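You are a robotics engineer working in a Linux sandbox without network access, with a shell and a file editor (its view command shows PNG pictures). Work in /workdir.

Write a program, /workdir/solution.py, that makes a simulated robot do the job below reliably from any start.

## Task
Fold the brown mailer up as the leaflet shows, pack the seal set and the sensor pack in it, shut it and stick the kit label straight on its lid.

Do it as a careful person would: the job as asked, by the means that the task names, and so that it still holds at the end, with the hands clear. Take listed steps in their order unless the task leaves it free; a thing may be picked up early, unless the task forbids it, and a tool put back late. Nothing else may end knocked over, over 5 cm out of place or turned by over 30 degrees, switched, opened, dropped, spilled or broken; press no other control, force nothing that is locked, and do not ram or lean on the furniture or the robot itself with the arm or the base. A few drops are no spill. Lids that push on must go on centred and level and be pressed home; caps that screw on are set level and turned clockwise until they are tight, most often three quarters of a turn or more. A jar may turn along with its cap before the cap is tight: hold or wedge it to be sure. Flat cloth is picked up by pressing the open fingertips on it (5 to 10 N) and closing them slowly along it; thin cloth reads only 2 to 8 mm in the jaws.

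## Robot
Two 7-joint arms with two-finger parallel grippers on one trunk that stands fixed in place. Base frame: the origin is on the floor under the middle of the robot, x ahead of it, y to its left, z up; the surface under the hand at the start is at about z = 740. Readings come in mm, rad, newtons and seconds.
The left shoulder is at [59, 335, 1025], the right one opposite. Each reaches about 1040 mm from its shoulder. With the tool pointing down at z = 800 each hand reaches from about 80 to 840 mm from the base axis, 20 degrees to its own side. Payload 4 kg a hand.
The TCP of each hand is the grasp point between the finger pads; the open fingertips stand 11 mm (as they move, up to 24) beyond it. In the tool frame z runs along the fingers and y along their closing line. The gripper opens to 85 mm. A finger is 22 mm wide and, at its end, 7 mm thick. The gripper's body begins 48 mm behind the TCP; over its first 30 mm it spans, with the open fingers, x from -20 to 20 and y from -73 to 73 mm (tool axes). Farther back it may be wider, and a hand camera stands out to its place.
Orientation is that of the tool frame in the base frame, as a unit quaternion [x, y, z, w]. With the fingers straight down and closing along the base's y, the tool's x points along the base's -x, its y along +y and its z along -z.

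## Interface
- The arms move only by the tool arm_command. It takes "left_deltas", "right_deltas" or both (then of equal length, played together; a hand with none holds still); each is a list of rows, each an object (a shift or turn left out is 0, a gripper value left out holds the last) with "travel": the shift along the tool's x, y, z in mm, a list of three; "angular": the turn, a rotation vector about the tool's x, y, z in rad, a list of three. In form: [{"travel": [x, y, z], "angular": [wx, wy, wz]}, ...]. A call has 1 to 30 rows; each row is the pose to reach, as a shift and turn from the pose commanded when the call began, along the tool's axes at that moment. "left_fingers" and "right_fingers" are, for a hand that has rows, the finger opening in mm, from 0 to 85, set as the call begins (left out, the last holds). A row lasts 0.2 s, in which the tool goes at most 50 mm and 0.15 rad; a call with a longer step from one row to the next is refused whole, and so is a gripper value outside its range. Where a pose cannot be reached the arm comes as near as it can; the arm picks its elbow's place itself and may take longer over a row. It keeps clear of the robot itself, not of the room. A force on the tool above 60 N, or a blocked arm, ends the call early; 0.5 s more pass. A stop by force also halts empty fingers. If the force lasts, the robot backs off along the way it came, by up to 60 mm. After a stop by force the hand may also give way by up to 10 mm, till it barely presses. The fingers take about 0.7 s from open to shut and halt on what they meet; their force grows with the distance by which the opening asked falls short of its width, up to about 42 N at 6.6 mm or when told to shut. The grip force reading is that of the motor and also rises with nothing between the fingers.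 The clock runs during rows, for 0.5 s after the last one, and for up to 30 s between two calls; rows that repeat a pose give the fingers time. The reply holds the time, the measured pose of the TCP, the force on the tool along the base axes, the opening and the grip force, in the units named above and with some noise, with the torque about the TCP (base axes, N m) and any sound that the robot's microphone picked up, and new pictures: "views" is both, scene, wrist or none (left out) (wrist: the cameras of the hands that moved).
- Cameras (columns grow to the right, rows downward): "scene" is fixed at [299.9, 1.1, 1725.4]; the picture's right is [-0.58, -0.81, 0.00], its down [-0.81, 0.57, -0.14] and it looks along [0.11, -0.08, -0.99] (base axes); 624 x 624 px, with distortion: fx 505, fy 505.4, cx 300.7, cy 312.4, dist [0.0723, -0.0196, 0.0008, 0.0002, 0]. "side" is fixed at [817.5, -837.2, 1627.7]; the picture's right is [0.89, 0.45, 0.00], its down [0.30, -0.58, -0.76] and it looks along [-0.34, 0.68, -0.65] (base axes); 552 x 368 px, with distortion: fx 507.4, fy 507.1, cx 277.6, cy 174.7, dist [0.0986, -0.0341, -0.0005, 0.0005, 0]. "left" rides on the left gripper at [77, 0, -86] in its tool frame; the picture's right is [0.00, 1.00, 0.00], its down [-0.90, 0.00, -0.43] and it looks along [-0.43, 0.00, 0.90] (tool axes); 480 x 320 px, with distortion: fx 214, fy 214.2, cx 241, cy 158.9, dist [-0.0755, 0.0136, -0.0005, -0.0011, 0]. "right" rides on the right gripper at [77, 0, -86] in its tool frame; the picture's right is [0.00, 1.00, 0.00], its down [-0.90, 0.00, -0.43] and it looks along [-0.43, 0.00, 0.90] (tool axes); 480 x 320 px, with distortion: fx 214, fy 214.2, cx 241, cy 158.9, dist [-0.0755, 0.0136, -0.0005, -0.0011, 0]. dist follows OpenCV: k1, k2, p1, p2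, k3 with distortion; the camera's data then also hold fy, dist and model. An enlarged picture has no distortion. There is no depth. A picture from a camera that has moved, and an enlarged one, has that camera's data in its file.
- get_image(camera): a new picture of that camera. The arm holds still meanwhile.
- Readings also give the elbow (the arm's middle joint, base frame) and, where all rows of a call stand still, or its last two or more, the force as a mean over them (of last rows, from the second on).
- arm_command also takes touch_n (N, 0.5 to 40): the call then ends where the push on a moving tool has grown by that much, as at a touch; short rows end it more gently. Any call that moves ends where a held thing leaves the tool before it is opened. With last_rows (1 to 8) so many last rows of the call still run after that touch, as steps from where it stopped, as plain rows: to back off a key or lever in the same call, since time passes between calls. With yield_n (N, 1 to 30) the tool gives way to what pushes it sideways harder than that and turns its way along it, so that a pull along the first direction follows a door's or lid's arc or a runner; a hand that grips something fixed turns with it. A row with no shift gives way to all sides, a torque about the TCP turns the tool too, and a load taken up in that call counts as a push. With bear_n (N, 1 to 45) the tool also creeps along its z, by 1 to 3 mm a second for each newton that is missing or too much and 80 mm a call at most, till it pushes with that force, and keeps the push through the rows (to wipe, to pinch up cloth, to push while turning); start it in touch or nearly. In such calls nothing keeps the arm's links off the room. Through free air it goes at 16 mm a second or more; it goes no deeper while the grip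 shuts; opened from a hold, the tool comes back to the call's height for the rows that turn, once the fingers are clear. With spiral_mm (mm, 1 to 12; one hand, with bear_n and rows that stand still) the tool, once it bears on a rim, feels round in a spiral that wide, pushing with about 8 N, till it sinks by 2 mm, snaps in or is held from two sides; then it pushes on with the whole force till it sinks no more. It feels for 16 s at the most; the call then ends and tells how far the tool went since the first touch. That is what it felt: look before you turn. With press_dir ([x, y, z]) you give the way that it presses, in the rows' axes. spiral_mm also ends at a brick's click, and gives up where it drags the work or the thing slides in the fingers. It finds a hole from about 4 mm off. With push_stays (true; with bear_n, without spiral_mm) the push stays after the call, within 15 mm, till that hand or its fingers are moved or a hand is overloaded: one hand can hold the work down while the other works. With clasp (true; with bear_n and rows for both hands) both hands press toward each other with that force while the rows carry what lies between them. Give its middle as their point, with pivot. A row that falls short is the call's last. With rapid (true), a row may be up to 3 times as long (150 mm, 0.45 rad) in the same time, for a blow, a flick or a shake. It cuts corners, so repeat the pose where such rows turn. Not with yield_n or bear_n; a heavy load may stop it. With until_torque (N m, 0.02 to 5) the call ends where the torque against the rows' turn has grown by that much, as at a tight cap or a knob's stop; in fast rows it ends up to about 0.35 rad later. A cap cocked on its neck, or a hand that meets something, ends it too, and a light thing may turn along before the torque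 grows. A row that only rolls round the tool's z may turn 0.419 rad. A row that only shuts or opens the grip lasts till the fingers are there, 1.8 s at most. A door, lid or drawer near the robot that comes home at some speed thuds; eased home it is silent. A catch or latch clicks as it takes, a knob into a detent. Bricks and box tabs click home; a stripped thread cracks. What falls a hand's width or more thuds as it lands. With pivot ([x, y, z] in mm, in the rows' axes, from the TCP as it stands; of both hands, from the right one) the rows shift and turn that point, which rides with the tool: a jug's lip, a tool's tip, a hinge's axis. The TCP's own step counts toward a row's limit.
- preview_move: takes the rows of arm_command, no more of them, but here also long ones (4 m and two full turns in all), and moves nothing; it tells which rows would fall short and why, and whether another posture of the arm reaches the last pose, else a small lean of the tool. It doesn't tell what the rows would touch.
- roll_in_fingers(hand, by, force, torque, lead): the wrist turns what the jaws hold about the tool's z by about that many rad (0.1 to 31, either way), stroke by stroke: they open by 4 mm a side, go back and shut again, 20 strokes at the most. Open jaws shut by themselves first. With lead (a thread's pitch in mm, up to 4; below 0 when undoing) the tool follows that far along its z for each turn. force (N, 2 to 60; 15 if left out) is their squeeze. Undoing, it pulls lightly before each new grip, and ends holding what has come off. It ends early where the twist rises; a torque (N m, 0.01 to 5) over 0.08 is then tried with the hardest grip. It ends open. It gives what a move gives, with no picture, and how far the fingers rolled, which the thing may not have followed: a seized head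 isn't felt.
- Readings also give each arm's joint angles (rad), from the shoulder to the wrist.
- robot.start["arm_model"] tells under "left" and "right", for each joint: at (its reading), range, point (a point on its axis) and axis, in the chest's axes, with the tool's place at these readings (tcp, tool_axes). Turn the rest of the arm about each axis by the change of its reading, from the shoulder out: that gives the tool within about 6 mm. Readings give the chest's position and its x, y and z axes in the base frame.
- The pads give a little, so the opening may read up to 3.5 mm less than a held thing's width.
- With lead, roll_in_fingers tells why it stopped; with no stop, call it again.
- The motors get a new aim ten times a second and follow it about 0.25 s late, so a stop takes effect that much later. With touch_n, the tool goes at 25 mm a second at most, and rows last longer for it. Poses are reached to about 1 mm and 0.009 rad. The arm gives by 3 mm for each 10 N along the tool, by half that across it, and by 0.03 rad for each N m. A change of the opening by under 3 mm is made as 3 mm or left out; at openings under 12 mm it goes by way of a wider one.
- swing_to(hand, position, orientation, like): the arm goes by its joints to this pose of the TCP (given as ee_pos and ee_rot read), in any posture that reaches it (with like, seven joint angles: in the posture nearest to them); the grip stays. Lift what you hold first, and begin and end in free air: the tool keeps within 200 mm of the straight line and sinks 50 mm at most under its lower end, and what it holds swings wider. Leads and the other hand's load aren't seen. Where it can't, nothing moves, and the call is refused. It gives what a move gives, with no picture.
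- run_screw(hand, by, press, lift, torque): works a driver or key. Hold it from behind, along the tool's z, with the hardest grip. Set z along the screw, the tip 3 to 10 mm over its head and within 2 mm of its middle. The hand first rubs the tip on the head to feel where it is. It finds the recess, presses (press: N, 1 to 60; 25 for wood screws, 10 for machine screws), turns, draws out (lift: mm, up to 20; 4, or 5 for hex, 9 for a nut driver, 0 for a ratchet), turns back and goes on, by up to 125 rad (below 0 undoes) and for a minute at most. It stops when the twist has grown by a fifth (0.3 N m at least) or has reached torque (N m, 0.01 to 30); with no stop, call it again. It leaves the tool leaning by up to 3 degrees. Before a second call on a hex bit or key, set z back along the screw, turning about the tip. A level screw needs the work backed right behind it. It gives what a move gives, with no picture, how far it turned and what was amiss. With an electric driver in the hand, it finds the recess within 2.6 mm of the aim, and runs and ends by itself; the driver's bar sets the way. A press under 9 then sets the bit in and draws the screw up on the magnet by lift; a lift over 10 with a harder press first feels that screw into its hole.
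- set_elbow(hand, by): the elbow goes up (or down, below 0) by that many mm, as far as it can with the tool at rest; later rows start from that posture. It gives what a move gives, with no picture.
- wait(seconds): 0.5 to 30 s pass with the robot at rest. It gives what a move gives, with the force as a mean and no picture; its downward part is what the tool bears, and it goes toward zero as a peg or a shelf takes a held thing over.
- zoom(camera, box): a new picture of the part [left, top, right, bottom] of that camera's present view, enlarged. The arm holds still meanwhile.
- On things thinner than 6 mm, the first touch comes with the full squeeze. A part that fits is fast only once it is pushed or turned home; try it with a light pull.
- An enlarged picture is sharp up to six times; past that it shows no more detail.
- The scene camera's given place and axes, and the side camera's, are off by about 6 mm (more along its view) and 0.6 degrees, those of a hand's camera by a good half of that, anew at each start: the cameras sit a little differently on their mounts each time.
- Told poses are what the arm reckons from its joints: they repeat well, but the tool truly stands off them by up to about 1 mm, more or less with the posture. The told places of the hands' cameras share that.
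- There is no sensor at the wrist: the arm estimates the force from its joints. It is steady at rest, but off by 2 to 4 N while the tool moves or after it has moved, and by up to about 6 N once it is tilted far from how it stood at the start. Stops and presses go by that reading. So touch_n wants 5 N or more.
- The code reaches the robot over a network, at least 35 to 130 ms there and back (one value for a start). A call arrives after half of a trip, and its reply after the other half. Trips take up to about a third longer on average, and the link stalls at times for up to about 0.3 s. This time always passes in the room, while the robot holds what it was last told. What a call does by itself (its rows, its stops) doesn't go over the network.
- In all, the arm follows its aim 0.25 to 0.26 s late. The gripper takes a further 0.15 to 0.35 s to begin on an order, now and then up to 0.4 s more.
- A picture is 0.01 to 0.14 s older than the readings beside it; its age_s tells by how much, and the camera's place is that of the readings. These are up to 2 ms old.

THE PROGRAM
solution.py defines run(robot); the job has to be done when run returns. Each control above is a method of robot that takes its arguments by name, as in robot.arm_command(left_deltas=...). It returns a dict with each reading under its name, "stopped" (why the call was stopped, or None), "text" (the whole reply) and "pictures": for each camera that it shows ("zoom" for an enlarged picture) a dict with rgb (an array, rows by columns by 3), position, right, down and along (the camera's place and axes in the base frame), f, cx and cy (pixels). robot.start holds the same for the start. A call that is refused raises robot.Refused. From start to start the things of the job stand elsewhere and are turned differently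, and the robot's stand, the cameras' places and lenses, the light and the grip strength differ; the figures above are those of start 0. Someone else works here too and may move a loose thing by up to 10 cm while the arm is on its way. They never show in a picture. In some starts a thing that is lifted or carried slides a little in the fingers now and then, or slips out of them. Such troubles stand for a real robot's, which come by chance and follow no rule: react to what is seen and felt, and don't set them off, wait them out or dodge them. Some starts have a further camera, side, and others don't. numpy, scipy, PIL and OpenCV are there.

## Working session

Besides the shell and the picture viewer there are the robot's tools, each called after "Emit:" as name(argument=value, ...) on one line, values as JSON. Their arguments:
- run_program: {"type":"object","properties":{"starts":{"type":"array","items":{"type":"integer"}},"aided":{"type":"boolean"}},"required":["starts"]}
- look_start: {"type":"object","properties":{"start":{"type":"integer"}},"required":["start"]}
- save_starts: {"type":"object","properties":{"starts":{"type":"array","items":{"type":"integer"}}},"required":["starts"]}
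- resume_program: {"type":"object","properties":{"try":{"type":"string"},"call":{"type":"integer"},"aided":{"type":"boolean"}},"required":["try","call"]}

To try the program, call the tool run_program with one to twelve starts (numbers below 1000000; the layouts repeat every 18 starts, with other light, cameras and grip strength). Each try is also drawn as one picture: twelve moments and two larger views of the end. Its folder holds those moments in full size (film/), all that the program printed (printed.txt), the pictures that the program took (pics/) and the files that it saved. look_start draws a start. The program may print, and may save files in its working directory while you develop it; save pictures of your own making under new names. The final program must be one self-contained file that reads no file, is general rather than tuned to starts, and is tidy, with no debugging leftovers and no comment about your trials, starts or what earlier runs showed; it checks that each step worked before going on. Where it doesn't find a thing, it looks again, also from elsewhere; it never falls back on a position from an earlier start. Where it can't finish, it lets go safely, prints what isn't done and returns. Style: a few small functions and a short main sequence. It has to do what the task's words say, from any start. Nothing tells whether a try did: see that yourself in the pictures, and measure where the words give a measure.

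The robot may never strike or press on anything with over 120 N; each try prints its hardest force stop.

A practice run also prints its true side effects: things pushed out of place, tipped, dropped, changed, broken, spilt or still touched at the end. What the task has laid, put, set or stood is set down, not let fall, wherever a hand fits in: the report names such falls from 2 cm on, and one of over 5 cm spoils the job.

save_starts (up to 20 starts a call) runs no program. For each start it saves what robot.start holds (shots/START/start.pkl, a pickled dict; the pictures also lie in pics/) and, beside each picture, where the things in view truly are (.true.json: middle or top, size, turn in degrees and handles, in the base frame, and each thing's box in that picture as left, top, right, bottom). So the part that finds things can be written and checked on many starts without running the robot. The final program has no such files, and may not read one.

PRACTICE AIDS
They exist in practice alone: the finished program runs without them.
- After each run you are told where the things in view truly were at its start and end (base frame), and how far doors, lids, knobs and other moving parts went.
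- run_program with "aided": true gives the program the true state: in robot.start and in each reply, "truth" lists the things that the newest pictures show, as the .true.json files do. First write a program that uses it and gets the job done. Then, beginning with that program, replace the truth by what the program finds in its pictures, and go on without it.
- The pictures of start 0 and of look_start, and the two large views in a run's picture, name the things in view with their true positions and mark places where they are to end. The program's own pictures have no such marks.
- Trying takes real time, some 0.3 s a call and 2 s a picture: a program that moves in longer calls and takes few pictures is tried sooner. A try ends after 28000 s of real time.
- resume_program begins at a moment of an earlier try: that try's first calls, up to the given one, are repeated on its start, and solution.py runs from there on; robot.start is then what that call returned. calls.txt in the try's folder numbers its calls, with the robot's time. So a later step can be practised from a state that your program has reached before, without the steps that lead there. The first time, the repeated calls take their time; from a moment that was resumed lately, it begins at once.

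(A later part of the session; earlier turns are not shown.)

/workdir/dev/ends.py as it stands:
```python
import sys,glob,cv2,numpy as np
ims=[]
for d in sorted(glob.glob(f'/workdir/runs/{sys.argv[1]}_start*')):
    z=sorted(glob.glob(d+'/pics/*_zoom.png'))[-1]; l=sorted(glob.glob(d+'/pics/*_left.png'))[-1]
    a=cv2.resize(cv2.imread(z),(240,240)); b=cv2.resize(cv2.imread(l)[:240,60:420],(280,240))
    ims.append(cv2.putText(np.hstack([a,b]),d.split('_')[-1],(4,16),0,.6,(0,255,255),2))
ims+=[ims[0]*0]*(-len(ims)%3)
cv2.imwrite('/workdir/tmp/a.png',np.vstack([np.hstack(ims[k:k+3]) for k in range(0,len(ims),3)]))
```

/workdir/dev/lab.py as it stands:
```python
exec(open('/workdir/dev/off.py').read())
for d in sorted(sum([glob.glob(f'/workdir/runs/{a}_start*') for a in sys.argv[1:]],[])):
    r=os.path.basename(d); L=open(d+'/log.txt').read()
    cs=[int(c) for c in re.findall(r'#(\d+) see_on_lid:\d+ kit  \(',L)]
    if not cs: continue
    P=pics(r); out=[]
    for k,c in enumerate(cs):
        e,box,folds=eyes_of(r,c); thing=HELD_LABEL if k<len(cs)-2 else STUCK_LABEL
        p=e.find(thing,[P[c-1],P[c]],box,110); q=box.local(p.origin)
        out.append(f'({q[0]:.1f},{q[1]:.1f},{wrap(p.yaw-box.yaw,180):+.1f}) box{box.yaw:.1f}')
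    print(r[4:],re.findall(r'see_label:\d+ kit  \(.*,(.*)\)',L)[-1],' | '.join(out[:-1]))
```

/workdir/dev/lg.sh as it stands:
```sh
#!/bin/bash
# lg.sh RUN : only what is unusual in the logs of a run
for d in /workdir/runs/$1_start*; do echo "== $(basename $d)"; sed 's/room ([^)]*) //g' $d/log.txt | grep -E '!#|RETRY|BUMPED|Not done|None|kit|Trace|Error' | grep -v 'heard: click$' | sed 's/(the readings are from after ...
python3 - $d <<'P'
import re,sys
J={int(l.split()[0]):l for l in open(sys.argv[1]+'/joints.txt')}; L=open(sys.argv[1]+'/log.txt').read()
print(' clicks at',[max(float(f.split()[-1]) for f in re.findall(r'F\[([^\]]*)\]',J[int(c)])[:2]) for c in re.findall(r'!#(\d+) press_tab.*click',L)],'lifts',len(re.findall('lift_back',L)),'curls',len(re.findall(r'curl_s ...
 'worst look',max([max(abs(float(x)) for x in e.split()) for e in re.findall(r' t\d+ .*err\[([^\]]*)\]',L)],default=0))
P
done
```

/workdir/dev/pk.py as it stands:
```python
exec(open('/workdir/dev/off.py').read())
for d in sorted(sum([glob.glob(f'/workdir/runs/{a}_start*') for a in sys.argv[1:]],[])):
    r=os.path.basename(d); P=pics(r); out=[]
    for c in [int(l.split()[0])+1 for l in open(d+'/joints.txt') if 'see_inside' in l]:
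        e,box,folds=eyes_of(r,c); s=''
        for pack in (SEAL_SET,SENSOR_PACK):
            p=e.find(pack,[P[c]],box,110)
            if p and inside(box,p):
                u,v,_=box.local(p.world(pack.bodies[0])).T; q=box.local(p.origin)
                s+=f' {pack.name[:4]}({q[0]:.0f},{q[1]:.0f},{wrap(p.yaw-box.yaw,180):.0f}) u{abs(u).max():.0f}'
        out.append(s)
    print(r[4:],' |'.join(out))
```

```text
truly, parts that move: brown mailer right lid wing turns from 90 (shut) to 0 (open) degrees: 0 at the start, 0 to 172 on the way, 102.7 at the end; brown mailer left inner wall turns from 90 (shut) to 0 (open) degrees: -0 at the start, -0 to 108.1 on the way, 98.5 at the end; brown mailer lid turns from 90 (shut) to 0 (open) degrees: -0 at the start, -5.3 to 91.5 on the way, 91.5 at the end; brown mailer tuck flap turns from 90 (shut) to 0 (open) degrees: -0 at the start, -0 to 116 on the way, 88 at the end; brown mailer left wall top turns from 90 (shut) to 0 (open) degrees: -0 at the start, -0.4 to 98.9 on the way, 80.7 at the end; brown mailer left back ear turns from 90 (shut) to 0 (open) degrees: 0 at the start, -45.1 to 172 on the way, 89.5 at the end; brown mailer right back ear turns from 90 (shut) to 0 (open) degrees: 0 at the start, -45.1 to 169.9 on the way, 89.4 at the end; brown mailer left outer wall turns from 90 (shut) to 0 (open) degrees: -0 at the start, -3.8 to 90.4 on the way, 89.6 at the end
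 #474 see_on_lid:1245 kit  (424,72,-85) err

start 127: the program ran to its end; ended at 859 s after 461 calls; force stops 0; side effects: none; picture: runs/090_start127/film.png
truly, at the start (base frame, mm): brown mailer middle [347.0, 5.0, 741.0], turned -79.0 degrees; seal set middle [482.0, 299.0, 748.0], turned 54.0 degrees; brown mailer inside top [351.0, 5.0, 743.0], turned -79.0 degrees; sensor pack middle [406.0, 426.0, 748.0], turned 173.0 degrees; kit label middle [368.0, -288.0, 815.0], turned -98.0 degrees; brown mailer right back ear middle [444.0, -86.0, 741.0], turned to 0.0 degrees (shut 90.0, open 0.0); brown mailer right lid wing middle [521.0, -61.0, 741.0], turned to 0.0 degrees (shut 90.0, open 0.0); brown mailer right outer wall middle [369.0, -110.0, 741.0], turned to -0.0 degrees (shut 90.0, open 0.0); brown mailer back wall middle [426.0, 20.0, 741.0], turned to -0.0 degrees (shut 90.0, open 0.0); brown mailer right wall top middle [375.0, -142.0, 741.0], turned to -0.0 degrees (shut 90.0, open 0.0); brown mailer lid middle [503.0, 34.0, 741.0], turned to -0.0 degrees (shut 90.0, open 0.0); brown mailer right inner wall middle [381.0, -172.0, 741.0], turned to -0.0 degrees (shut 90.0, open 0.0); label dispenser middle [452.0, -301.0, 797.0], turned -98.0 degrees; brown mailer right front ear middle [290.0, -116.0, 741.0], turned to -0.0 degrees (shut 90.0, open 0.0); brown mailer tuck flap middle [576.0, 48.0, 741.0], turned to -0.0 degrees (shut 90.0, open 0.0); brown mailer left inner wall middle [313.0, 181.0, 741.0], turned to -0.0 degrees (shut 90.0, open 0.0)
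truly, at the end (base frame, mm): brown mailer middle [416.0, 91.0, 741.0], turned -89.0 degrees; seal set middle [421.0, 62.0, 751.0], turned 2.0 degrees; brown mailer inside top [420.0, 91.0, 743.0], turned -89.0 degrees; kit label middle [416.0, 71.0, 798.0], turned -89.0 degrees; label dispenser middle [452.0, -301.0, 797.0], turned -98.0 degrees; brown mailer left wall top middle [414.0, 176.0, 799.0], turned to 79.4 degrees (shut 90.0, open 0.0); brown mailer right wall top middle [419.0, 6.0, 799.0], turned to 77.0 degrees (shut 90.0, open 0.0); brown mailer left outer wall middle [414.0, 179.0, 770.0], turned to 89.6 degrees (shut 90.0, open 0.0); brown mailer right outer wall middle [419.0, 2.0, 770.0], turned to 89.7 degrees (shut 90.0, open 0.0); brown mailer left inner wall middle [414.0, 172.0, 772.0], turned to 99.7 degrees (shut 90.0, open 0.0); brown mailer left front ear middle [385.0, 175.0, 769.0], turned to 89.4 degrees (shut 90.0, open 0.0); brown mailer right inner wall middle [418.0, 9.0, 772.0], turned to 102.1 degrees (shut 90.0, open 0.0); brown mailer left back ear middle [443.0, 177.0, 768.0], turned to 89.5 degrees (shut 90.0, open 0.0); brown mailer right front ear middle [389.0, 5.0, 769.0], turned to 89.5 degrees (shut 90.0, open 0.0); brown mailer right back ear middle [447.0, 6.0, 768.0], turned to 89.5 degrees (shut 90.0, open 0.0); brown mailer left lid wing middle [416.0, 163.0, 776.0], turned to 103.1 degrees (shut 90.0, open 0.0)
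truly, parts that move: brown mailer right back ear turns from 90 (shut) to 0 (open) degrees: 0 at the start, -47.6 to 171.1 on the way, 89.5 at the end; brown mailer right lid wing turns from 90 (shut) to 0 (open) degrees: 0 at the start, 0 to 172 on the way, 102.8 at the end; brown mailer right outer wall turns from 90 (shut) to 0 (open) degrees: -0 at the start, -1.3 to 90.4 on the way, 89.7 at the end; brown mailer back wall turns from 90 (shut) to 0 (open) degrees: -0 at the start, -1.4 to 156.5 on the way, 91.1 at the end; brown mailer right wall top turns from 90 (shut) to 0 (open) degrees: -0 at the start, -0.7 to 80.1 on the way, 77 at the end; brown mailer lid turns from 90 (shut) to 0 (open) degrees: -0 at the start, -6.8 to 91.5 on the way, 91.5 at the end; brown mailer right inner wall turns from 90 (shut) to 0 (open) degrees: -0 at the start, -0 to 118.7 on the way, 102.1 at the end; brown mailer right front ear turns from 90 (shut) to 0 (open) degrees: -0 at the start, -55.7 to 168.5 on the way, 89.5 at the end
 #461 see_on_lid:1245 kit  (416,69,-88) err

start 128: the program ran to its end; ended at 882 s after 468 calls; force stops 0; side effects: none; picture: runs/090_start128/film.png
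truly, at the start (base frame, mm): brown mailer middle [357.0, -27.0, 741.0], turned -71.0 degrees; seal set middle [460.0, 379.0, 748.0], turned 177.0 degrees; brown mailer inside top [361.0, -26.0, 743.0], turned -71.0 degrees; sensor pack middle [259.0, 218.0, 748.0], turned 160.0 degrees; kit label middle [519.0, -386.0, 815.0], turned -95.0 degrees; brown mailer right back ear middle [466.0, -103.0, 741.0], turned to 0.0 degrees (shut 90.0, open 0.0); brown mailer right outer wall middle [395.0, -138.0, 741.0], turned to -0.0 degrees (shut 90.0, open 0.0); brown mailer right wall top middle [406.0, -168.0, 741.0], turned to -0.0 degrees (shut 90.0, open 0.0); brown mailer right inner wall middle [416.0, -197.0, 741.0], turned to -0.0 degrees (shut 90.0, open 0.0); brown mailer right lid wing middle [539.0, -68.0, 741.0], turned to 0.0 degrees (shut 90.0, open 0.0); brown mailer left lid wing middle [475.0, 117.0, 741.0], turned to 0.0 degrees (shut 90.0, open 0.0); brown mailer back wall middle [433.0, -1.0, 741.0], turned to -0.0 degrees (shut 90.0, open 0.0); brown mailer right front ear middle [318.0, -154.0, 741.0], turned to -0.0 degrees (shut 90.0, open 0.0); brown mailer lid middle [507.0, 25.0, 741.0], turned to -0.0 degrees (shut 90.0, open 0.0); brown mailer left back ear middle [396.0, 100.0, 741.0], turned to 0.0 degrees (shut 90.0, open 0.0); brown mailer front wall middle [282.0, -53.0, 741.0], turned to 0.0 degrees (shut 90.0, open 0.0)
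truly, at the end (base frame, mm): brown mailer middle [416.0, 93.0, 741.0], turned -88.0 degrees; seal set middle [423.0, 62.0, 751.0], turned -177.0 degrees; brown mailer inside top [420.0, 93.0, 743.0], turned -88.0 degrees; sensor pack middle [420.0, 131.0, 751.0], turned -179.0 degrees; kit label middle [417.0, 71.0, 798.0], turned -87.0 degrees; brown mailer left wall top middle [414.0, 178.0, 799.0], turned to 81.4 degrees (shut 90.0, open 0.0); brown mailer right wall top middle [419.0, 8.0, 799.0], turned to 81.0 degrees (shut 90.0, open 0.0); brown mailer left outer wall middle [414.0, 181.0, 770.0], turned to 89.6 degrees (shut 90.0, open 0.0); brown mailer right outer wall middle [419.0, 4.0, 770.0], turned to 89.6 degrees (shut 90.0, open 0.0); brown mailer left inner wall middle [414.0, 174.0, 772.0], turned to 97.7 degrees (shut 90.0, open 0.0); brown mailer left front ear middle [384.0, 177.0, 769.0], turned to 89.4 degrees (shut 90.0, open 0.0); brown mailer right inner wall middle [419.0, 12.0, 772.0], turned to 98.2 degrees (shut 90.0, open 0.0); brown mailer left back ear middle [442.0, 179.0, 768.0], turned to 89.5 degrees (shut 90.0, open 0.0); brown mailer right front ear middle [390.0, 7.0, 769.0], turned to 89.4 degrees (shut 90.0, open 0.0); brown mailer right back ear middle [448.0, 9.0, 768.0], turned to 89.5 degrees (shut 90.0, open 0.0); brown mailer left lid wing middle [415.0, 165.0, 776.0], turned to 103.1 degrees (shut 90.0, open 0.0)
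truly, parts that move: brown mailer right back ear turns from 90 (shut) to 0 (open) degrees: 0 at the start, -45.8 to 169.2 on the way, 89.5 at the end; brown mailer right outer wall turns from 90 (shut) to 0 (open) degrees: -0 at the start, -1.3 to 90.5 on the way, 89.6 at the end; brown mailer right wall top turns from 90 (shut) to 0 (open) degrees: -0 at the start, -2.2 to 84.1 on the way, 81 at the end; brown mailer right inner wall turns from 90 (shut) to 0 (open) degrees: -0 at the start, -0 to 132.8 on the way, 98.2 at the end; brown mailer right lid wing turns from 90 (shut) to 0 (open) degrees: 0 at the start, 0 to 172 on the way, 102.7 at the end; brown mailer left lid wing turns from 90 (shut) to 0 (open) degrees: 0 at the start, 0 to 172 on the way, 103.1 at the end; brown mailer back wall turns from 90 (shut) to 0 (open) degrees: -0 at the start, -1.4 to 155.8 on the way, 91.1 at the end; brown mailer right front ear turns from 90 (shut) to 0 (open) degrees: -0 at the start, -54.3 to 167.9 on the way, 89.4 at the end
 #468 see_on_lid:1245 kit  (417,69,-87) err

start 129: the program ran to its end; ended at 878 s after 476 calls; force stops 1, the hardest at 60 N; side effects: none; picture: runs/090_start129/film.png
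truly, at the start (base frame, mm): brown mailer middle [340.0, -116.0, 741.0], turned -103.0 degrees; seal set middle [569.0, 50.0, 748.0], turned -91.0 degrees; brown mailer inside top [344.0, -117.0, 743.0], turned -103.0 degrees; sensor pack middle [483.0, 130.0, 748.0], turned -122.0 degrees; kit label middle [465.0, -415.0, 815.0], turned -127.0 degrees; label dispenser middle [533.0, -466.0, 797.0], turned -127.0 degrees; brown mailer left back ear middle [440.0, -29.0, 741.0], turned to 0.0 degrees (shut 90.0, open 0.0); brown mailer left inner wall middle [380.0, 59.0, 741.0], turned to -0.0 degrees (shut 90.0, open 0.0); brown mailer left wall top middle [373.0, 29.0, 741.0], turned to -0.0 degrees (shut 90.0, open 0.0); brown mailer left outer wall middle [366.0, -2.0, 741.0], turned to -0.0 degrees (shut 90.0, open 0.0); brown mailer left lid wing middle [517.0, -56.0, 741.0], turned to 0.0 degrees (shut 90.0, open 0.0); brown mailer right lid wing middle [473.0, -247.0, 741.0], turned to 0.0 degrees (shut 90.0, open 0.0); brown mailer left front ear middle [287.0, 6.0, 741.0], turned to -0.0 degrees (shut 90.0, open 0.0); brown mailer back wall middle [418.0, -134.0, 741.0], turned to -0.0 degrees (shut 90.0, open 0.0); brown mailer lid middle [495.0, -152.0, 741.0], turned to -0.0 degrees (shut 90.0, open 0.0); brown mailer tuck flap middle [567.0, -168.0, 741.0], turned to -0.0 degrees (shut 90.0, open 0.0)
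truly, at the end (base frame, mm): brown mailer middle [420.0, 94.0, 741.0], turned -88.0 degrees; seal set middle [432.0, 62.0, 751.0], turned -176.0 degrees; brown mailer inside top [424.0, 94.0, 743.0], turned -88.0 degrees; sensor pack middle [421.0, 131.0, 751.0], turned -178.0 degrees; kit label middle [422.0, 72.0, 798.0], turned -88.0 degrees; brown mailer left wall top middle [416.0, 179.0, 799.0], turned to 77.4 degrees (shut 90.0, open 0.0); brown mailer right wall top middle [423.0, 9.0, 799.0], turned to 78.3 degrees (shut 90.0, open 0.0); brown mailer left outer wall middle [416.0, 182.0, 770.0], turned to 89.6 degrees (shut 90.0, open 0.0); brown mailer right outer wall middle [424.0, 5.0, 770.0], turned to 89.6 degrees (shut 90.0, open 0.0); brown mailer left inner wall middle [416.0, 175.0, 772.0], turned to 101.7 degrees (shut 90.0, open 0.0); brown mailer left front ear middle [387.0, 177.0, 769.0], turned to 89.5 degrees (shut 90.0, open 0.0); brown mailer right inner wall middle [423.0, 12.0, 772.0], turned to 100.8 degrees (shut 90.0, open 0.0); brown mailer left back ear middle [445.0, 180.0, 768.0], turned to 89.5 degrees (shut 90.0, open 0.0); brown mailer right front ear middle [394.0, 7.0, 769.0], turned to 89.5 degrees (shut 90.0, open 0.0); brown mailer left lid wing middle [418.0, 166.0, 776.0], turned to 102.5 degrees (shut 90.0, open 0.0); brown mailer right back ear middle [452.0, 10.0, 768.0], turned to 89.5 degrees (shut 90.0, open 0.0)
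truly, parts that move: brown mailer left back ear turns from 90 (shut) to 0 (open) degrees: 0 at the start, -44.8 to 170.2 on the way, 89.5 at the end; brown mailer left inner wall turns from 90 (shut) to 0 (open) degrees: -0 at the start, -0 to 138.6 on the way, 101.7 at the end; brown mailer left wall top turns from 90 (shut) to 0 (open) degrees: -0 at the start, -0.6 to 81.4 on the way, 77.4 at the end; brown mailer left outer wall turns from 90 (shut) to 0 (open) degrees: -0 at the start, -3.6 to 90.6 on the way, 89.6 at the end; brown mailer left lid wing turns from 90 (shut) to 0 (open) degrees: 0 at the start, 0 to 172 on the way, 102.5 at the end; brown mailer right lid wing turns from 90 (shut) to 0 (open) degrees: 0 at the start, 0 to 172 on the way, 102.7 at the end; brown mailer left front ear turns from 90 (shut) to 0 (open) degrees: -0 at the start, -53.7 to 169.4 on the way, 89.5 at the end; brown mailer back wall turns from 90 (shut) to 0 (open) degrees: -0 at the start, -1.5 to 155.7 on the way, 91.1 at the end
 #476 see_on_lid:1245 kit  (421,70,-87) err

start 130: the program ran to its end; ended at 888 s after 458 calls; force stops 0; side effects: none; picture: runs/090_start130/film.png
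truly, at the start (base frame, mm): brown mailer middle [421.0, 29.0, 741.0], turned -108.0 degrees; seal set middle [475.0, 371.0, 748.0], turned 19.0 degrees; brown mailer inside top [425.0, 27.0, 743.0], turned -108.0 degrees; sensor pack middle [625.0, 271.0, 748.0], turned 149.0 degrees; kit label middle [569.0, -243.0, 815.0], turned -120.0 degrees; brown mailer left inner wall middle [477.0, 200.0, 741.0], turned to -0.0 degrees (shut 90.0, open 0.0); brown mailer right back ear middle [462.0, -98.0, 741.0], turned to 0.0 degrees (shut 90.0, open 0.0); brown mailer left wall top middle [467.0, 170.0, 741.0], turned to -0.0 degrees (shut 90.0, open 0.0); brown mailer right outer wall middle [385.0, -83.0, 741.0], turned to -0.0 degrees (shut 90.0, open 0.0); brown mailer back wall middle [497.0, 4.0, 741.0], turned to -0.0 degrees (shut 90.0, open 0.0); brown mailer right wall top middle [375.0, -113.0, 741.0], turned to -0.0 degrees (shut 90.0, open 0.0); brown mailer right lid wing middle [541.0, -114.0, 741.0], turned to 0.0 degrees (shut 90.0, open 0.0); brown mailer left front ear middle [380.0, 155.0, 741.0], turned to -0.0 degrees (shut 90.0, open 0.0); brown mailer left outer wall middle [458.0, 140.0, 741.0], turned to -0.0 degrees (shut 90.0, open 0.0); brown mailer right inner wall middle [365.0, -142.0, 741.0], turned to -0.0 degrees (shut 90.0, open 0.0); brown mailer lid middle [572.0, -21.0, 741.0], turned to -0.0 degrees (shut 90.0, open 0.0)
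truly, at the end (base frame, mm): brown mailer middle [421.0, 93.0, 741.0], turned -87.0 degrees; seal set middle [423.0, 64.0, 751.0], turned 4.0 degrees; brown mailer inside top [425.0, 93.0, 743.0], turned -87.0 degrees; sensor pack middle [421.0, 133.0, 751.0], turned -178.0 degrees; kit label middle [421.0, 71.0, 798.0], turned -87.0 degrees; brown mailer right wall top middle [425.0, 8.0, 799.0], turned to 83.3 degrees (shut 90.0, open 0.0); brown mailer left wall top middle [416.0, 178.0, 799.0], turned to 82.2 degrees (shut 90.0, open 0.0); brown mailer right outer wall middle [425.0, 4.0, 770.0], turned to 89.5 degrees (shut 90.0, open 0.0); brown mailer left outer wall middle [416.0, 181.0, 770.0], turned to 89.6 degrees (shut 90.0, open 0.0); brown mailer right inner wall middle [425.0, 11.0, 772.0], turned to 95.9 degrees (shut 90.0, open 0.0); brown mailer left inner wall middle [417.0, 174.0, 772.0], turned to 97.0 degrees (shut 90.0, open 0.0); brown mailer right front ear middle [395.0, 6.0, 769.0], turned to 89.4 degrees (shut 90.0, open 0.0); brown mailer left front ear middle [387.0, 176.0, 769.0], turned to 89.4 degrees (shut 90.0, open 0.0); brown mailer left back ear middle [445.0, 179.0, 768.0], turned to 89.5 degrees (shut 90.0, open 0.0); brown mailer right back ear middle [453.0, 9.0, 768.0], turned to 89.5 degrees (shut 90.0, open 0.0); brown mailer right lid wing middle [425.0, 20.0, 776.0], turned to 102.8 degrees (shut 90.0, open 0.0)
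truly, parts that move: brown mailer left inner wall turns from 90 (shut) to 0 (open) degrees: -0 at the start, -0 to 134.8 on the way, 97 at the end; brown mailer right back ear turns from 90 (shut) to 0 (open) degrees: 0 at the start, -43.6 to 170.3 on the way, 89.5 at the end; brown mailer left wall top turns from 90 (shut) to 0 (open) degrees: -0 at the start, -0.4 to 84.5 on the way, 82.2 at the end; brown mailer right outer wall turns from 90 (shut) to 0 (open) degrees: -0 at the start, -1.2 to 90.5 on the way, 89.5 at the end; brown mailer back wall turns from 90 (shut) to 0 (open) degrees: -0 at the start, -1.3 to 155.1 on the way, 91.1 at the end; brown mailer right wall top turns from 90 (shut) to 0 (open) degrees: -0 at the start, -2.7 to 86.2 on the way, 83.3 at the end; brown mailer right lid wing turns from 90 (shut) to 0 (open) degrees: 0 at the start, 0 to 172 on the way, 102.8 at the end; brown mailer left front ear turns from 90 (shut) to 0 (open) degrees: -0 at the start, -55.7 to 164.8 on the way, 89.4 at the end
 #458 see_on_lid:1245 kit  (421,70,-87) err

start 131: the program ran to its end; ended at 877 s after 484 calls; force stops 0; side effects: none; picture: runs/090_start131/film.png
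truly, at the start (base frame, mm): brown mailer middle [450.0, -52.0, 741.0], turned -128.0 degrees; seal set middle [667.0, 173.0, 748.0], turned -129.0 degrees; brown mailer inside top [453.0, -54.0, 743.0], turned -128.0 degrees; sensor pack middle [611.0, 409.0, 748.0], turned -58.0 degrees; kit label middle [550.0, -387.0, 815.0], turned -72.0 degrees; brown mailer left inner wall middle [561.0, 90.0, 741.0], turned to -0.0 degrees (shut 90.0, open 0.0); brown mailer left front ear middle [454.0, 81.0, 741.0], turned to -0.0 degrees (shut 90.0, open 0.0); brown mailer left wall top middle [542.0, 66.0, 741.0], turned to -0.0 degrees (shut 90.0, open 0.0); brown mailer left outer wall middle [522.0, 40.0, 741.0], turned to -0.0 degrees (shut 90.0, open 0.0); brown mailer right back ear middle [446.0, -185.0, 741.0], turned to 0.0 degrees (shut 90.0, open 0.0); brown mailer right outer wall middle [378.0, -144.0, 741.0], turned to -0.0 degrees (shut 90.0, open 0.0); brown mailer right wall top middle [359.0, -169.0, 741.0], turned to -0.0 degrees (shut 90.0, open 0.0); brown mailer right inner wall middle [340.0, -194.0, 741.0], turned to -0.0 degrees (shut 90.0, open 0.0); brown mailer back wall middle [514.0, -101.0, 741.0], turned to -0.0 degrees (shut 90.0, open 0.0); brown mailer right lid wing middle [516.0, -227.0, 741.0], turned to 0.0 degrees (shut 90.0, open 0.0); brown mailer left back ear middle [578.0, -15.0, 741.0], turned to 0.0 degrees (shut 90.0, open 0.0)
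truly, at the end (base frame, mm): brown mailer middle [418.0, 91.0, 741.0], turned -87.0 degrees; seal set middle [418.0, 62.0, 751.0], turned -178.0 degrees; brown mailer inside top [422.0, 91.0, 743.0], turned -87.0 degrees; sensor pack middle [417.0, 132.0, 751.0], turned 1.0 degrees; kit label middle [420.0, 69.0, 798.0], turned -87.0 degrees; brown mailer right wall top middle [423.0, 6.0, 799.0], turned to 82.0 degrees (shut 90.0, open 0.0); brown mailer left wall top middle [414.0, 176.0, 799.0], turned to 81.1 degrees (shut 90.0, open 0.0); brown mailer right outer wall middle [423.0, 3.0, 770.0], turned to 89.6 degrees (shut 90.0, open 0.0); brown mailer left outer wall middle [414.0, 179.0, 770.0], turned to 89.6 degrees (shut 90.0, open 0.0); brown mailer right inner wall middle [423.0, 10.0, 772.0], turned to 97.2 degrees (shut 90.0, open 0.0); brown mailer left inner wall middle [414.0, 172.0, 772.0], turned to 98.1 degrees (shut 90.0, open 0.0); brown mailer right front ear middle [393.0, 4.0, 769.0], turned to 89.4 degrees (shut 90.0, open 0.0); brown mailer right back ear middle [451.0, 7.0, 768.0], turned to 89.5 degrees (shut 90.0, open 0.0); brown mailer left front ear middle [385.0, 174.0, 769.0], turned to 89.4 degrees (shut 90.0, open 0.0); brown mailer left back ear middle [442.0, 177.0, 768.0], turned to 89.5 degrees (shut 90.0, open 0.0); brown mailer right lid wing middle [423.0, 19.0, 776.0], turned to 102.7 degrees (shut 90.0, open 0.0)
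truly, parts that move: brown mailer left inner wall turns from 90 (shut) to 0 (open) degrees: -0 at the start, -0 to 108.1 on the way, 98.1 at the end; brown mailer left front ear turns from 90 (shut) to 0 (open) degrees: -0 at the start, -57.8 to 166.9 on the way, 89.4 at the end; brown mailer left wall top turns from 90 (shut) to 0 (open) degrees: -0 at the start, -0.6 to 98.3 on the way, 81.1 at the end; brown mailer left outer wall turns from 90 (shut) to 0 (open) degrees: -0 at the start, -0.7 to 90.4 on the way, 89.6 at the end; brown mailer right back ear turns from 90 (shut) to 0 (open) degrees: 0 at the start, -40 to 170.9 on the way, 89.5 at the end; brown mailer right outer wall turns from 90 (shut) to 0 (open) degrees: -0 at the start, -1.3 to 90.5 on the way, 89.6 at the end; brown mailer right wall top turns from 90 (shut) to 0 (open) degrees: -0 at the start, -1.1 to 85.1 on the way, 82 at the end; brown mailer right inner wall turns from 90 (shut) to 0 (open) degrees: -0 at the start, -0 to 131.8 on the way, 97.2 at the end
 #484 see_on_lid:1245 kit  (420,68,-87) err

start 132: the program ran to its end; ended at 950 s after 504 calls; force stops 0; side effects: none; picture: runs/090_start132/film.png
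truly, at the start (base frame, mm): brown mailer middle [549.0, 11.0, 741.0], turned 105.0 degrees; seal set middle [328.0, 288.0, 748.0], turned -137.0 degrees; brown mailer inside top [545.0, 10.0, 743.0], turned 105.0 degrees; sensor pack middle [527.0, 354.0, 748.0], turned 108.0 degrees; kit label middle [507.0, -370.0, 815.0], turned -59.0 degrees; label dispenser middle [580.0, -326.0, 797.0], turned -59.0 degrees; brown mailer left back ear middle [500.0, -112.0, 741.0], turned to 0.0 degrees (shut 90.0, open 0.0); brown mailer left inner wall middle [594.0, -163.0, 741.0], turned to -0.0 degrees (shut 90.0, open 0.0); brown mailer left wall top middle [586.0, -133.0, 741.0], turned to -0.0 degrees (shut 90.0, open 0.0); brown mailer left lid wing middle [420.0, -123.0, 741.0], turned to 0.0 degrees (shut 90.0, open 0.0); brown mailer left outer wall middle [578.0, -102.0, 741.0], turned to -0.0 degrees (shut 90.0, open 0.0); brown mailer right inner wall middle [504.0, 186.0, 741.0], turned to -0.0 degrees (shut 90.0, open 0.0); brown mailer right wall top middle [512.0, 156.0, 741.0], turned to -0.0 degrees (shut 90.0, open 0.0); brown mailer right outer wall middle [520.0, 125.0, 741.0], turned to -0.0 degrees (shut 90.0, open 0.0); brown mailer left front ear middle [652.0, -73.0, 741.0], turned to -0.0 degrees (shut 90.0, open 0.0); brown mailer back wall middle [472.0, -9.0, 741.0], turned to -0.0 degrees (shut 90.0, open 0.0)
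truly, at the end (base frame, mm): brown mailer middle [416.0, 92.0, 741.0], turned -88.0 degrees; seal set middle [419.0, 63.0, 751.0], turned -178.0 degrees; brown mailer inside top [420.0, 93.0, 743.0], turned -88.0 degrees; sensor pack middle [417.0, 133.0, 751.0], turned 3.0 degrees; kit label middle [416.0, 72.0, 798.0], turned -89.0 degrees; brown mailer right wall top middle [418.0, 7.0, 799.0], turned to 82.4 degrees (shut 90.0, open 0.0); brown mailer left wall top middle [414.0, 178.0, 799.0], turned to 77.4 degrees (shut 90.0, open 0.0); brown mailer right outer wall middle [418.0, 4.0, 770.0], turned to 89.6 degrees (shut 90.0, open 0.0); brown mailer left outer wall middle [414.0, 181.0, 770.0], turned to 89.6 degrees (shut 90.0, open 0.0); brown mailer left inner wall middle [414.0, 174.0, 772.0], turned to 101.7 degrees (shut 90.0, open 0.0); brown mailer right inner wall middle [418.0, 11.0, 772.0], turned to 96.9 degrees (shut 90.0, open 0.0); brown mailer right front ear middle [389.0, 7.0, 769.0], turned to 89.4 degrees (shut 90.0, open 0.0); brown mailer left front ear middle [384.0, 177.0, 769.0], turned to 89.5 degrees (shut 90.0, open 0.0); brown mailer right back ear middle [447.0, 8.0, 768.0], turned to 89.5 degrees (shut 90.0, open 0.0); brown mailer left back ear middle [442.0, 178.0, 768.0], turned to 89.5 degrees (shut 90.0, open 0.0); brown mailer right lid wing middle [419.0, 20.0, 776.0], turned to 102.9 degrees (shut 90.0, open 0.0)
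truly, parts that move: brown mailer left back ear turns from 90 (shut) to 0 (open) degrees: 0 at the start, -44.2 to 171.2 on the way, 89.5 at the end; brown mailer left inner wall turns from 90 (shut) to 0 (open) degrees: -0 at the start, -0 to 139.3 on the way, 101.7 at the end; brown mailer left wall top turns from 90 (shut) to 0 (open) degrees: -0 at the start, -1.4 to 80.3 on the way, 77.4 at the end; brown mailer left lid wing turns from 90 (shut) to 0 (open) degrees: 0 at the start, 0 to 172 on the way, 103.2 at the end; brown mailer left outer wall turns from 90 (shut) to 0 (open) degrees: -0 at the start, -3.4 to 90.6 on the way, 89.6 at the end; brown mailer right inner wall turns from 90 (shut) to 0 (open) degrees: -0 at the start, -0 to 130 on the way, 96.9 at the end; brown mailer right wall top turns from 90 (shut) to 0 (open) degrees: -0 at the start, -2.6 to 85.5 on the way, 82.4 at the end; brown mailer right outer wall turns from 90 (shut) to 0 (open) degrees: -0 at the start, -1.4 to 90.5 on the way, 89.6 at the end
 #504 see_on_lid:1245 kit  (417,71,-89) err

start 133: the program ran to its end; ended at 829 s after 453 calls; force stops 1, the hardest at 60 N; side effects: none; picture: runs/090_start133/film.png
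truly, at the start (base frame, mm): brown mailer middle [332.0, -89.0, 741.0], turned -74.0 degrees; seal set middle [362.0, 184.0, 748.0], turned 19.0 degrees; brown mailer inside top [336.0, -88.0, 743.0], turned -74.0 degrees; sensor pack middle [614.0, 227.0, 748.0], turned 106.0 degrees; kit label middle [497.0, -364.0, 815.0], turned -69.0 degrees; label dispenser middle [576.0, -333.0, 797.0], turned -69.0 degrees; brown mailer right inner wall middle [381.0, -263.0, 741.0], turned to -0.0 degrees (shut 90.0, open 0.0); brown mailer right wall top middle [373.0, -233.0, 741.0], turned to -0.0 degrees (shut 90.0, open 0.0); brown mailer right back ear middle [437.0, -172.0, 741.0], turned to 0.0 degrees (shut 90.0, open 0.0); brown mailer right outer wall middle [364.0, -202.0, 741.0], turned to -0.0 degrees (shut 90.0, open 0.0); brown mailer right lid wing middle [512.0, -140.0, 741.0], turned to 0.0 degrees (shut 90.0, open 0.0); brown mailer right front ear middle [286.0, -214.0, 741.0], turned to -0.0 degrees (shut 90.0, open 0.0); brown mailer left lid wing middle [459.0, 48.0, 741.0], turned to 0.0 degrees (shut 90.0, open 0.0); brown mailer back wall middle [410.0, -68.0, 741.0], turned to -0.0 degrees (shut 90.0, open 0.0); brown mailer left back ear middle [379.0, 35.0, 741.0], turned to 0.0 degrees (shut 90.0, open 0.0); brown mailer lid middle [485.0, -46.0, 741.0], turned to -0.0 degrees (shut 90.0, open 0.0)
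truly, at the end (base frame, mm): brown mailer middle [419.0, 91.0, 741.0], turned -88.0 degrees; seal set middle [425.0, 61.0, 751.0], turned 2.0 degrees; brown mailer inside top [423.0, 91.0, 743.0], turned -88.0 degrees; sensor pack middle [424.0, 131.0, 751.0], turned 2.0 degrees; kit label middle [419.0, 70.0, 798.0], turned -87.0 degrees; brown mailer left wall top middle [415.0, 176.0, 799.0], turned to 82.5 degrees (shut 90.0, open 0.0); brown mailer right wall top middle [422.0, 6.0, 799.0], turned to 90.2 degrees (shut 90.0, open 0.0); brown mailer left outer wall middle [415.0, 179.0, 770.0], turned to 89.6 degrees (shut 90.0, open 0.0); brown mailer right outer wall middle [422.0, 2.0, 770.0], turned to 89.5 degrees (shut 90.0, open 0.0); brown mailer left inner wall middle [415.0, 172.0, 772.0], turned to 96.7 degrees (shut 90.0, open 0.0); brown mailer right inner wall middle [422.0, 10.0, 771.0], turned to 89.1 degrees (shut 90.0, open 0.0); brown mailer right front ear middle [393.0, 5.0, 769.0], turned to 89.4 degrees (shut 90.0, open 0.0); brown mailer left front ear middle [386.0, 175.0, 769.0], turned to 89.4 degrees (shut 90.0, open 0.0); brown mailer left back ear middle [444.0, 177.0, 768.0], turned to 89.5 degrees (shut 90.0, open 0.0); brown mailer right back ear middle [450.0, 7.0, 768.0], turned to 89.4 degrees (shut 90.0, open 0.0); brown mailer left lid wing middle [417.0, 163.0, 776.0], turned to 103.1 degrees (shut 90.0, open 0.0)
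truly, parts that move: brown mailer right inner wall turns from 90 (shut) to 0 (open) degrees: -0 at the start, -0 to 132.2 on the way, 89.1 at the end; brown mailer right wall top turns from 90 (shut) to 0 (open) degrees: -0 at the start, -2.2 to 94.1 on the way, 90.2 at the end; brown mailer right back ear turns from 90 (shut) to 0 (open) degrees: 0 at the start, -41.1 to 169.4 on the way, 89.4 at the end; brown mailer right outer wall turns from 90 (shut) to 0 (open) degrees: -0 at the start, -1.2 to 90.5 on the way, 89.5 at the end; brown mailer right lid wing turns from 90 (shut) to 0 (open) degrees: 0 at the start, 0 to 172 on the way, 102.8 at the end; brown mailer right front ear turns from 90 (shut) to 0 (open) degrees: -0 at the start, -52.9 to 169.1 on the way, 89.4 at the end; brown mailer left lid wing turns from 90 (shut) to 0 (open) degrees: 0 at the start, 0 to 172 on the way, 103.1 at the end; brown mailer back wall turns from 90 (shut) to 0 (open) degrees: -0 at the start, -1.3 to 154.5 on the way, 91.1 at the end
 #453 see_on_lid:1245 kit  (418,68,-87) err
```

```bash
cd /workdir/dev; ./lg.sh 090 | grep -v 'kit\|aside\|heard: click'; python3 pk.py 090; python3 lab.py 090; python3 ends.py 090
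```

```text
== 090_start124
 #316 see_inside:1020 seal None err
   RETRY #318 pack the seal set
 clicks at [46.0, 22.0] lifts 2 curls 2 worst look 0
== 090_start125
 #23 look_around:593 seal None err
 clicks at [6.0, 1.0] lifts 2 curls 3 worst look 0
== 090_start126
 clicks at [1.0, 2.0] lifts 2 curls 2 worst look 0
== 090_start127
 clicks at [38.0, 24.0] lifts 2 curls 2 worst look 0
== 090_start128
 clicks at [31.0, 22.0] lifts 2 curls 2 worst look 0
== 090_start129
   !#54 drag:655 stopped in row 17 (left hand): LIMIT 60 N 
   BUMPED #54 turn the mailer square
 clicks at [38.0, 33.0] lifts 2 curls 2 worst look 0
== 090_start130
 clicks at [45.0, 23.0] lifts 2 curls 2 worst look 0
== 090_start131
 clicks at [38.0, 8.0] lifts 2 curls 2 worst look 0
== 090_start132
 clicks at [53.0, 18.0] lifts 2 curls 2 worst look 0
== 090_start133
   !#54 drag:655 stopped in row 17 (left hand): LIMIT 60 N 
   BUMPED #54 turn the mailer square
 clicks at [6.0, 25.0] lifts 2 curls 2 worst look 0
start124  | seal(27,2,1) u52 | seal(28,2,1) u54 sens(-37,4,-1) u58
start125  seal(26,2,1) u51 | seal(28,2,1) u53 sens(-36,5,-2) u57
start126  seal(28,3,1) u54 | seal(30,3,1) u55 sens(-34,1,0) u54
start127  seal(28,4,1) u54 | seal(28,4,1) u54 sens(-36,4,-1) u56
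start128  seal(28,5,1) u54 | seal(28,5,1) u53 sens(-36,2,-0) u56
start129  seal(28,2,1) u54 | seal(31,2,3) u57 sens(-34,1,-1) u55
start130  seal(28,2,0) u53 | seal(28,2,0) u53 sens(-36,4,-2) u57
start131  seal(29,1,0) u55 | seal(29,-0,0) u54 sens(-35,-0,-2) u56
start132  seal(27,4,0) u53 | seal(29,4,0) u54 sens(-37,4,1) u58
start133  seal(26,3,1) u52 | seal(27,3,1) u52 sens(-38,0,-0) u58
start125 -73 (13.6,6.5,-1.0) box-88.5 | (18.7,0.3,-1.1) box-88.5 | (21.2,1.0,+0.4) box-88.5
start126 -80 (17.0,3.0,-1.2) box-87.1 | (20.3,3.1,+1.5) box-87.1
start127 -98 (16.9,-0.7,-1.1) box-88.5 | (20.4,-1.1,-0.1) box-88.3
start128 -95 (16.8,-0.5,-2.2) box-88.0 | (19.6,1.8,-0.2) box-88.0 | (22.9,-0.3,+1.1) box-87.8
start129 -126 (18.8,0.9,-1.2) box-87.6 | (22.5,0.5,+0.5) box-87.4
start130 -120 (16.9,3.4,-1.9) box-87.5 | (19.0,-0.3,-1.1) box-87.5 | (21.9,-0.3,+0.8) box-87.4
start131 -72 (17.7,3.8,-0.1) box-87.1 | (19.5,0.4,-1.6) box-87.1 | (23.2,0.8,+0.2) box-87.2
start132 -59 (17.0,2.0,-0.2) box-89.0 | (21.3,0.2,-0.3) box-88.6
start133 -69 (17.1,4.6,+0.3) box-88.0 | (18.7,-0.7,-1.3) box-88.0 | (21.9,-0.5,+0.7) box-88.0
```

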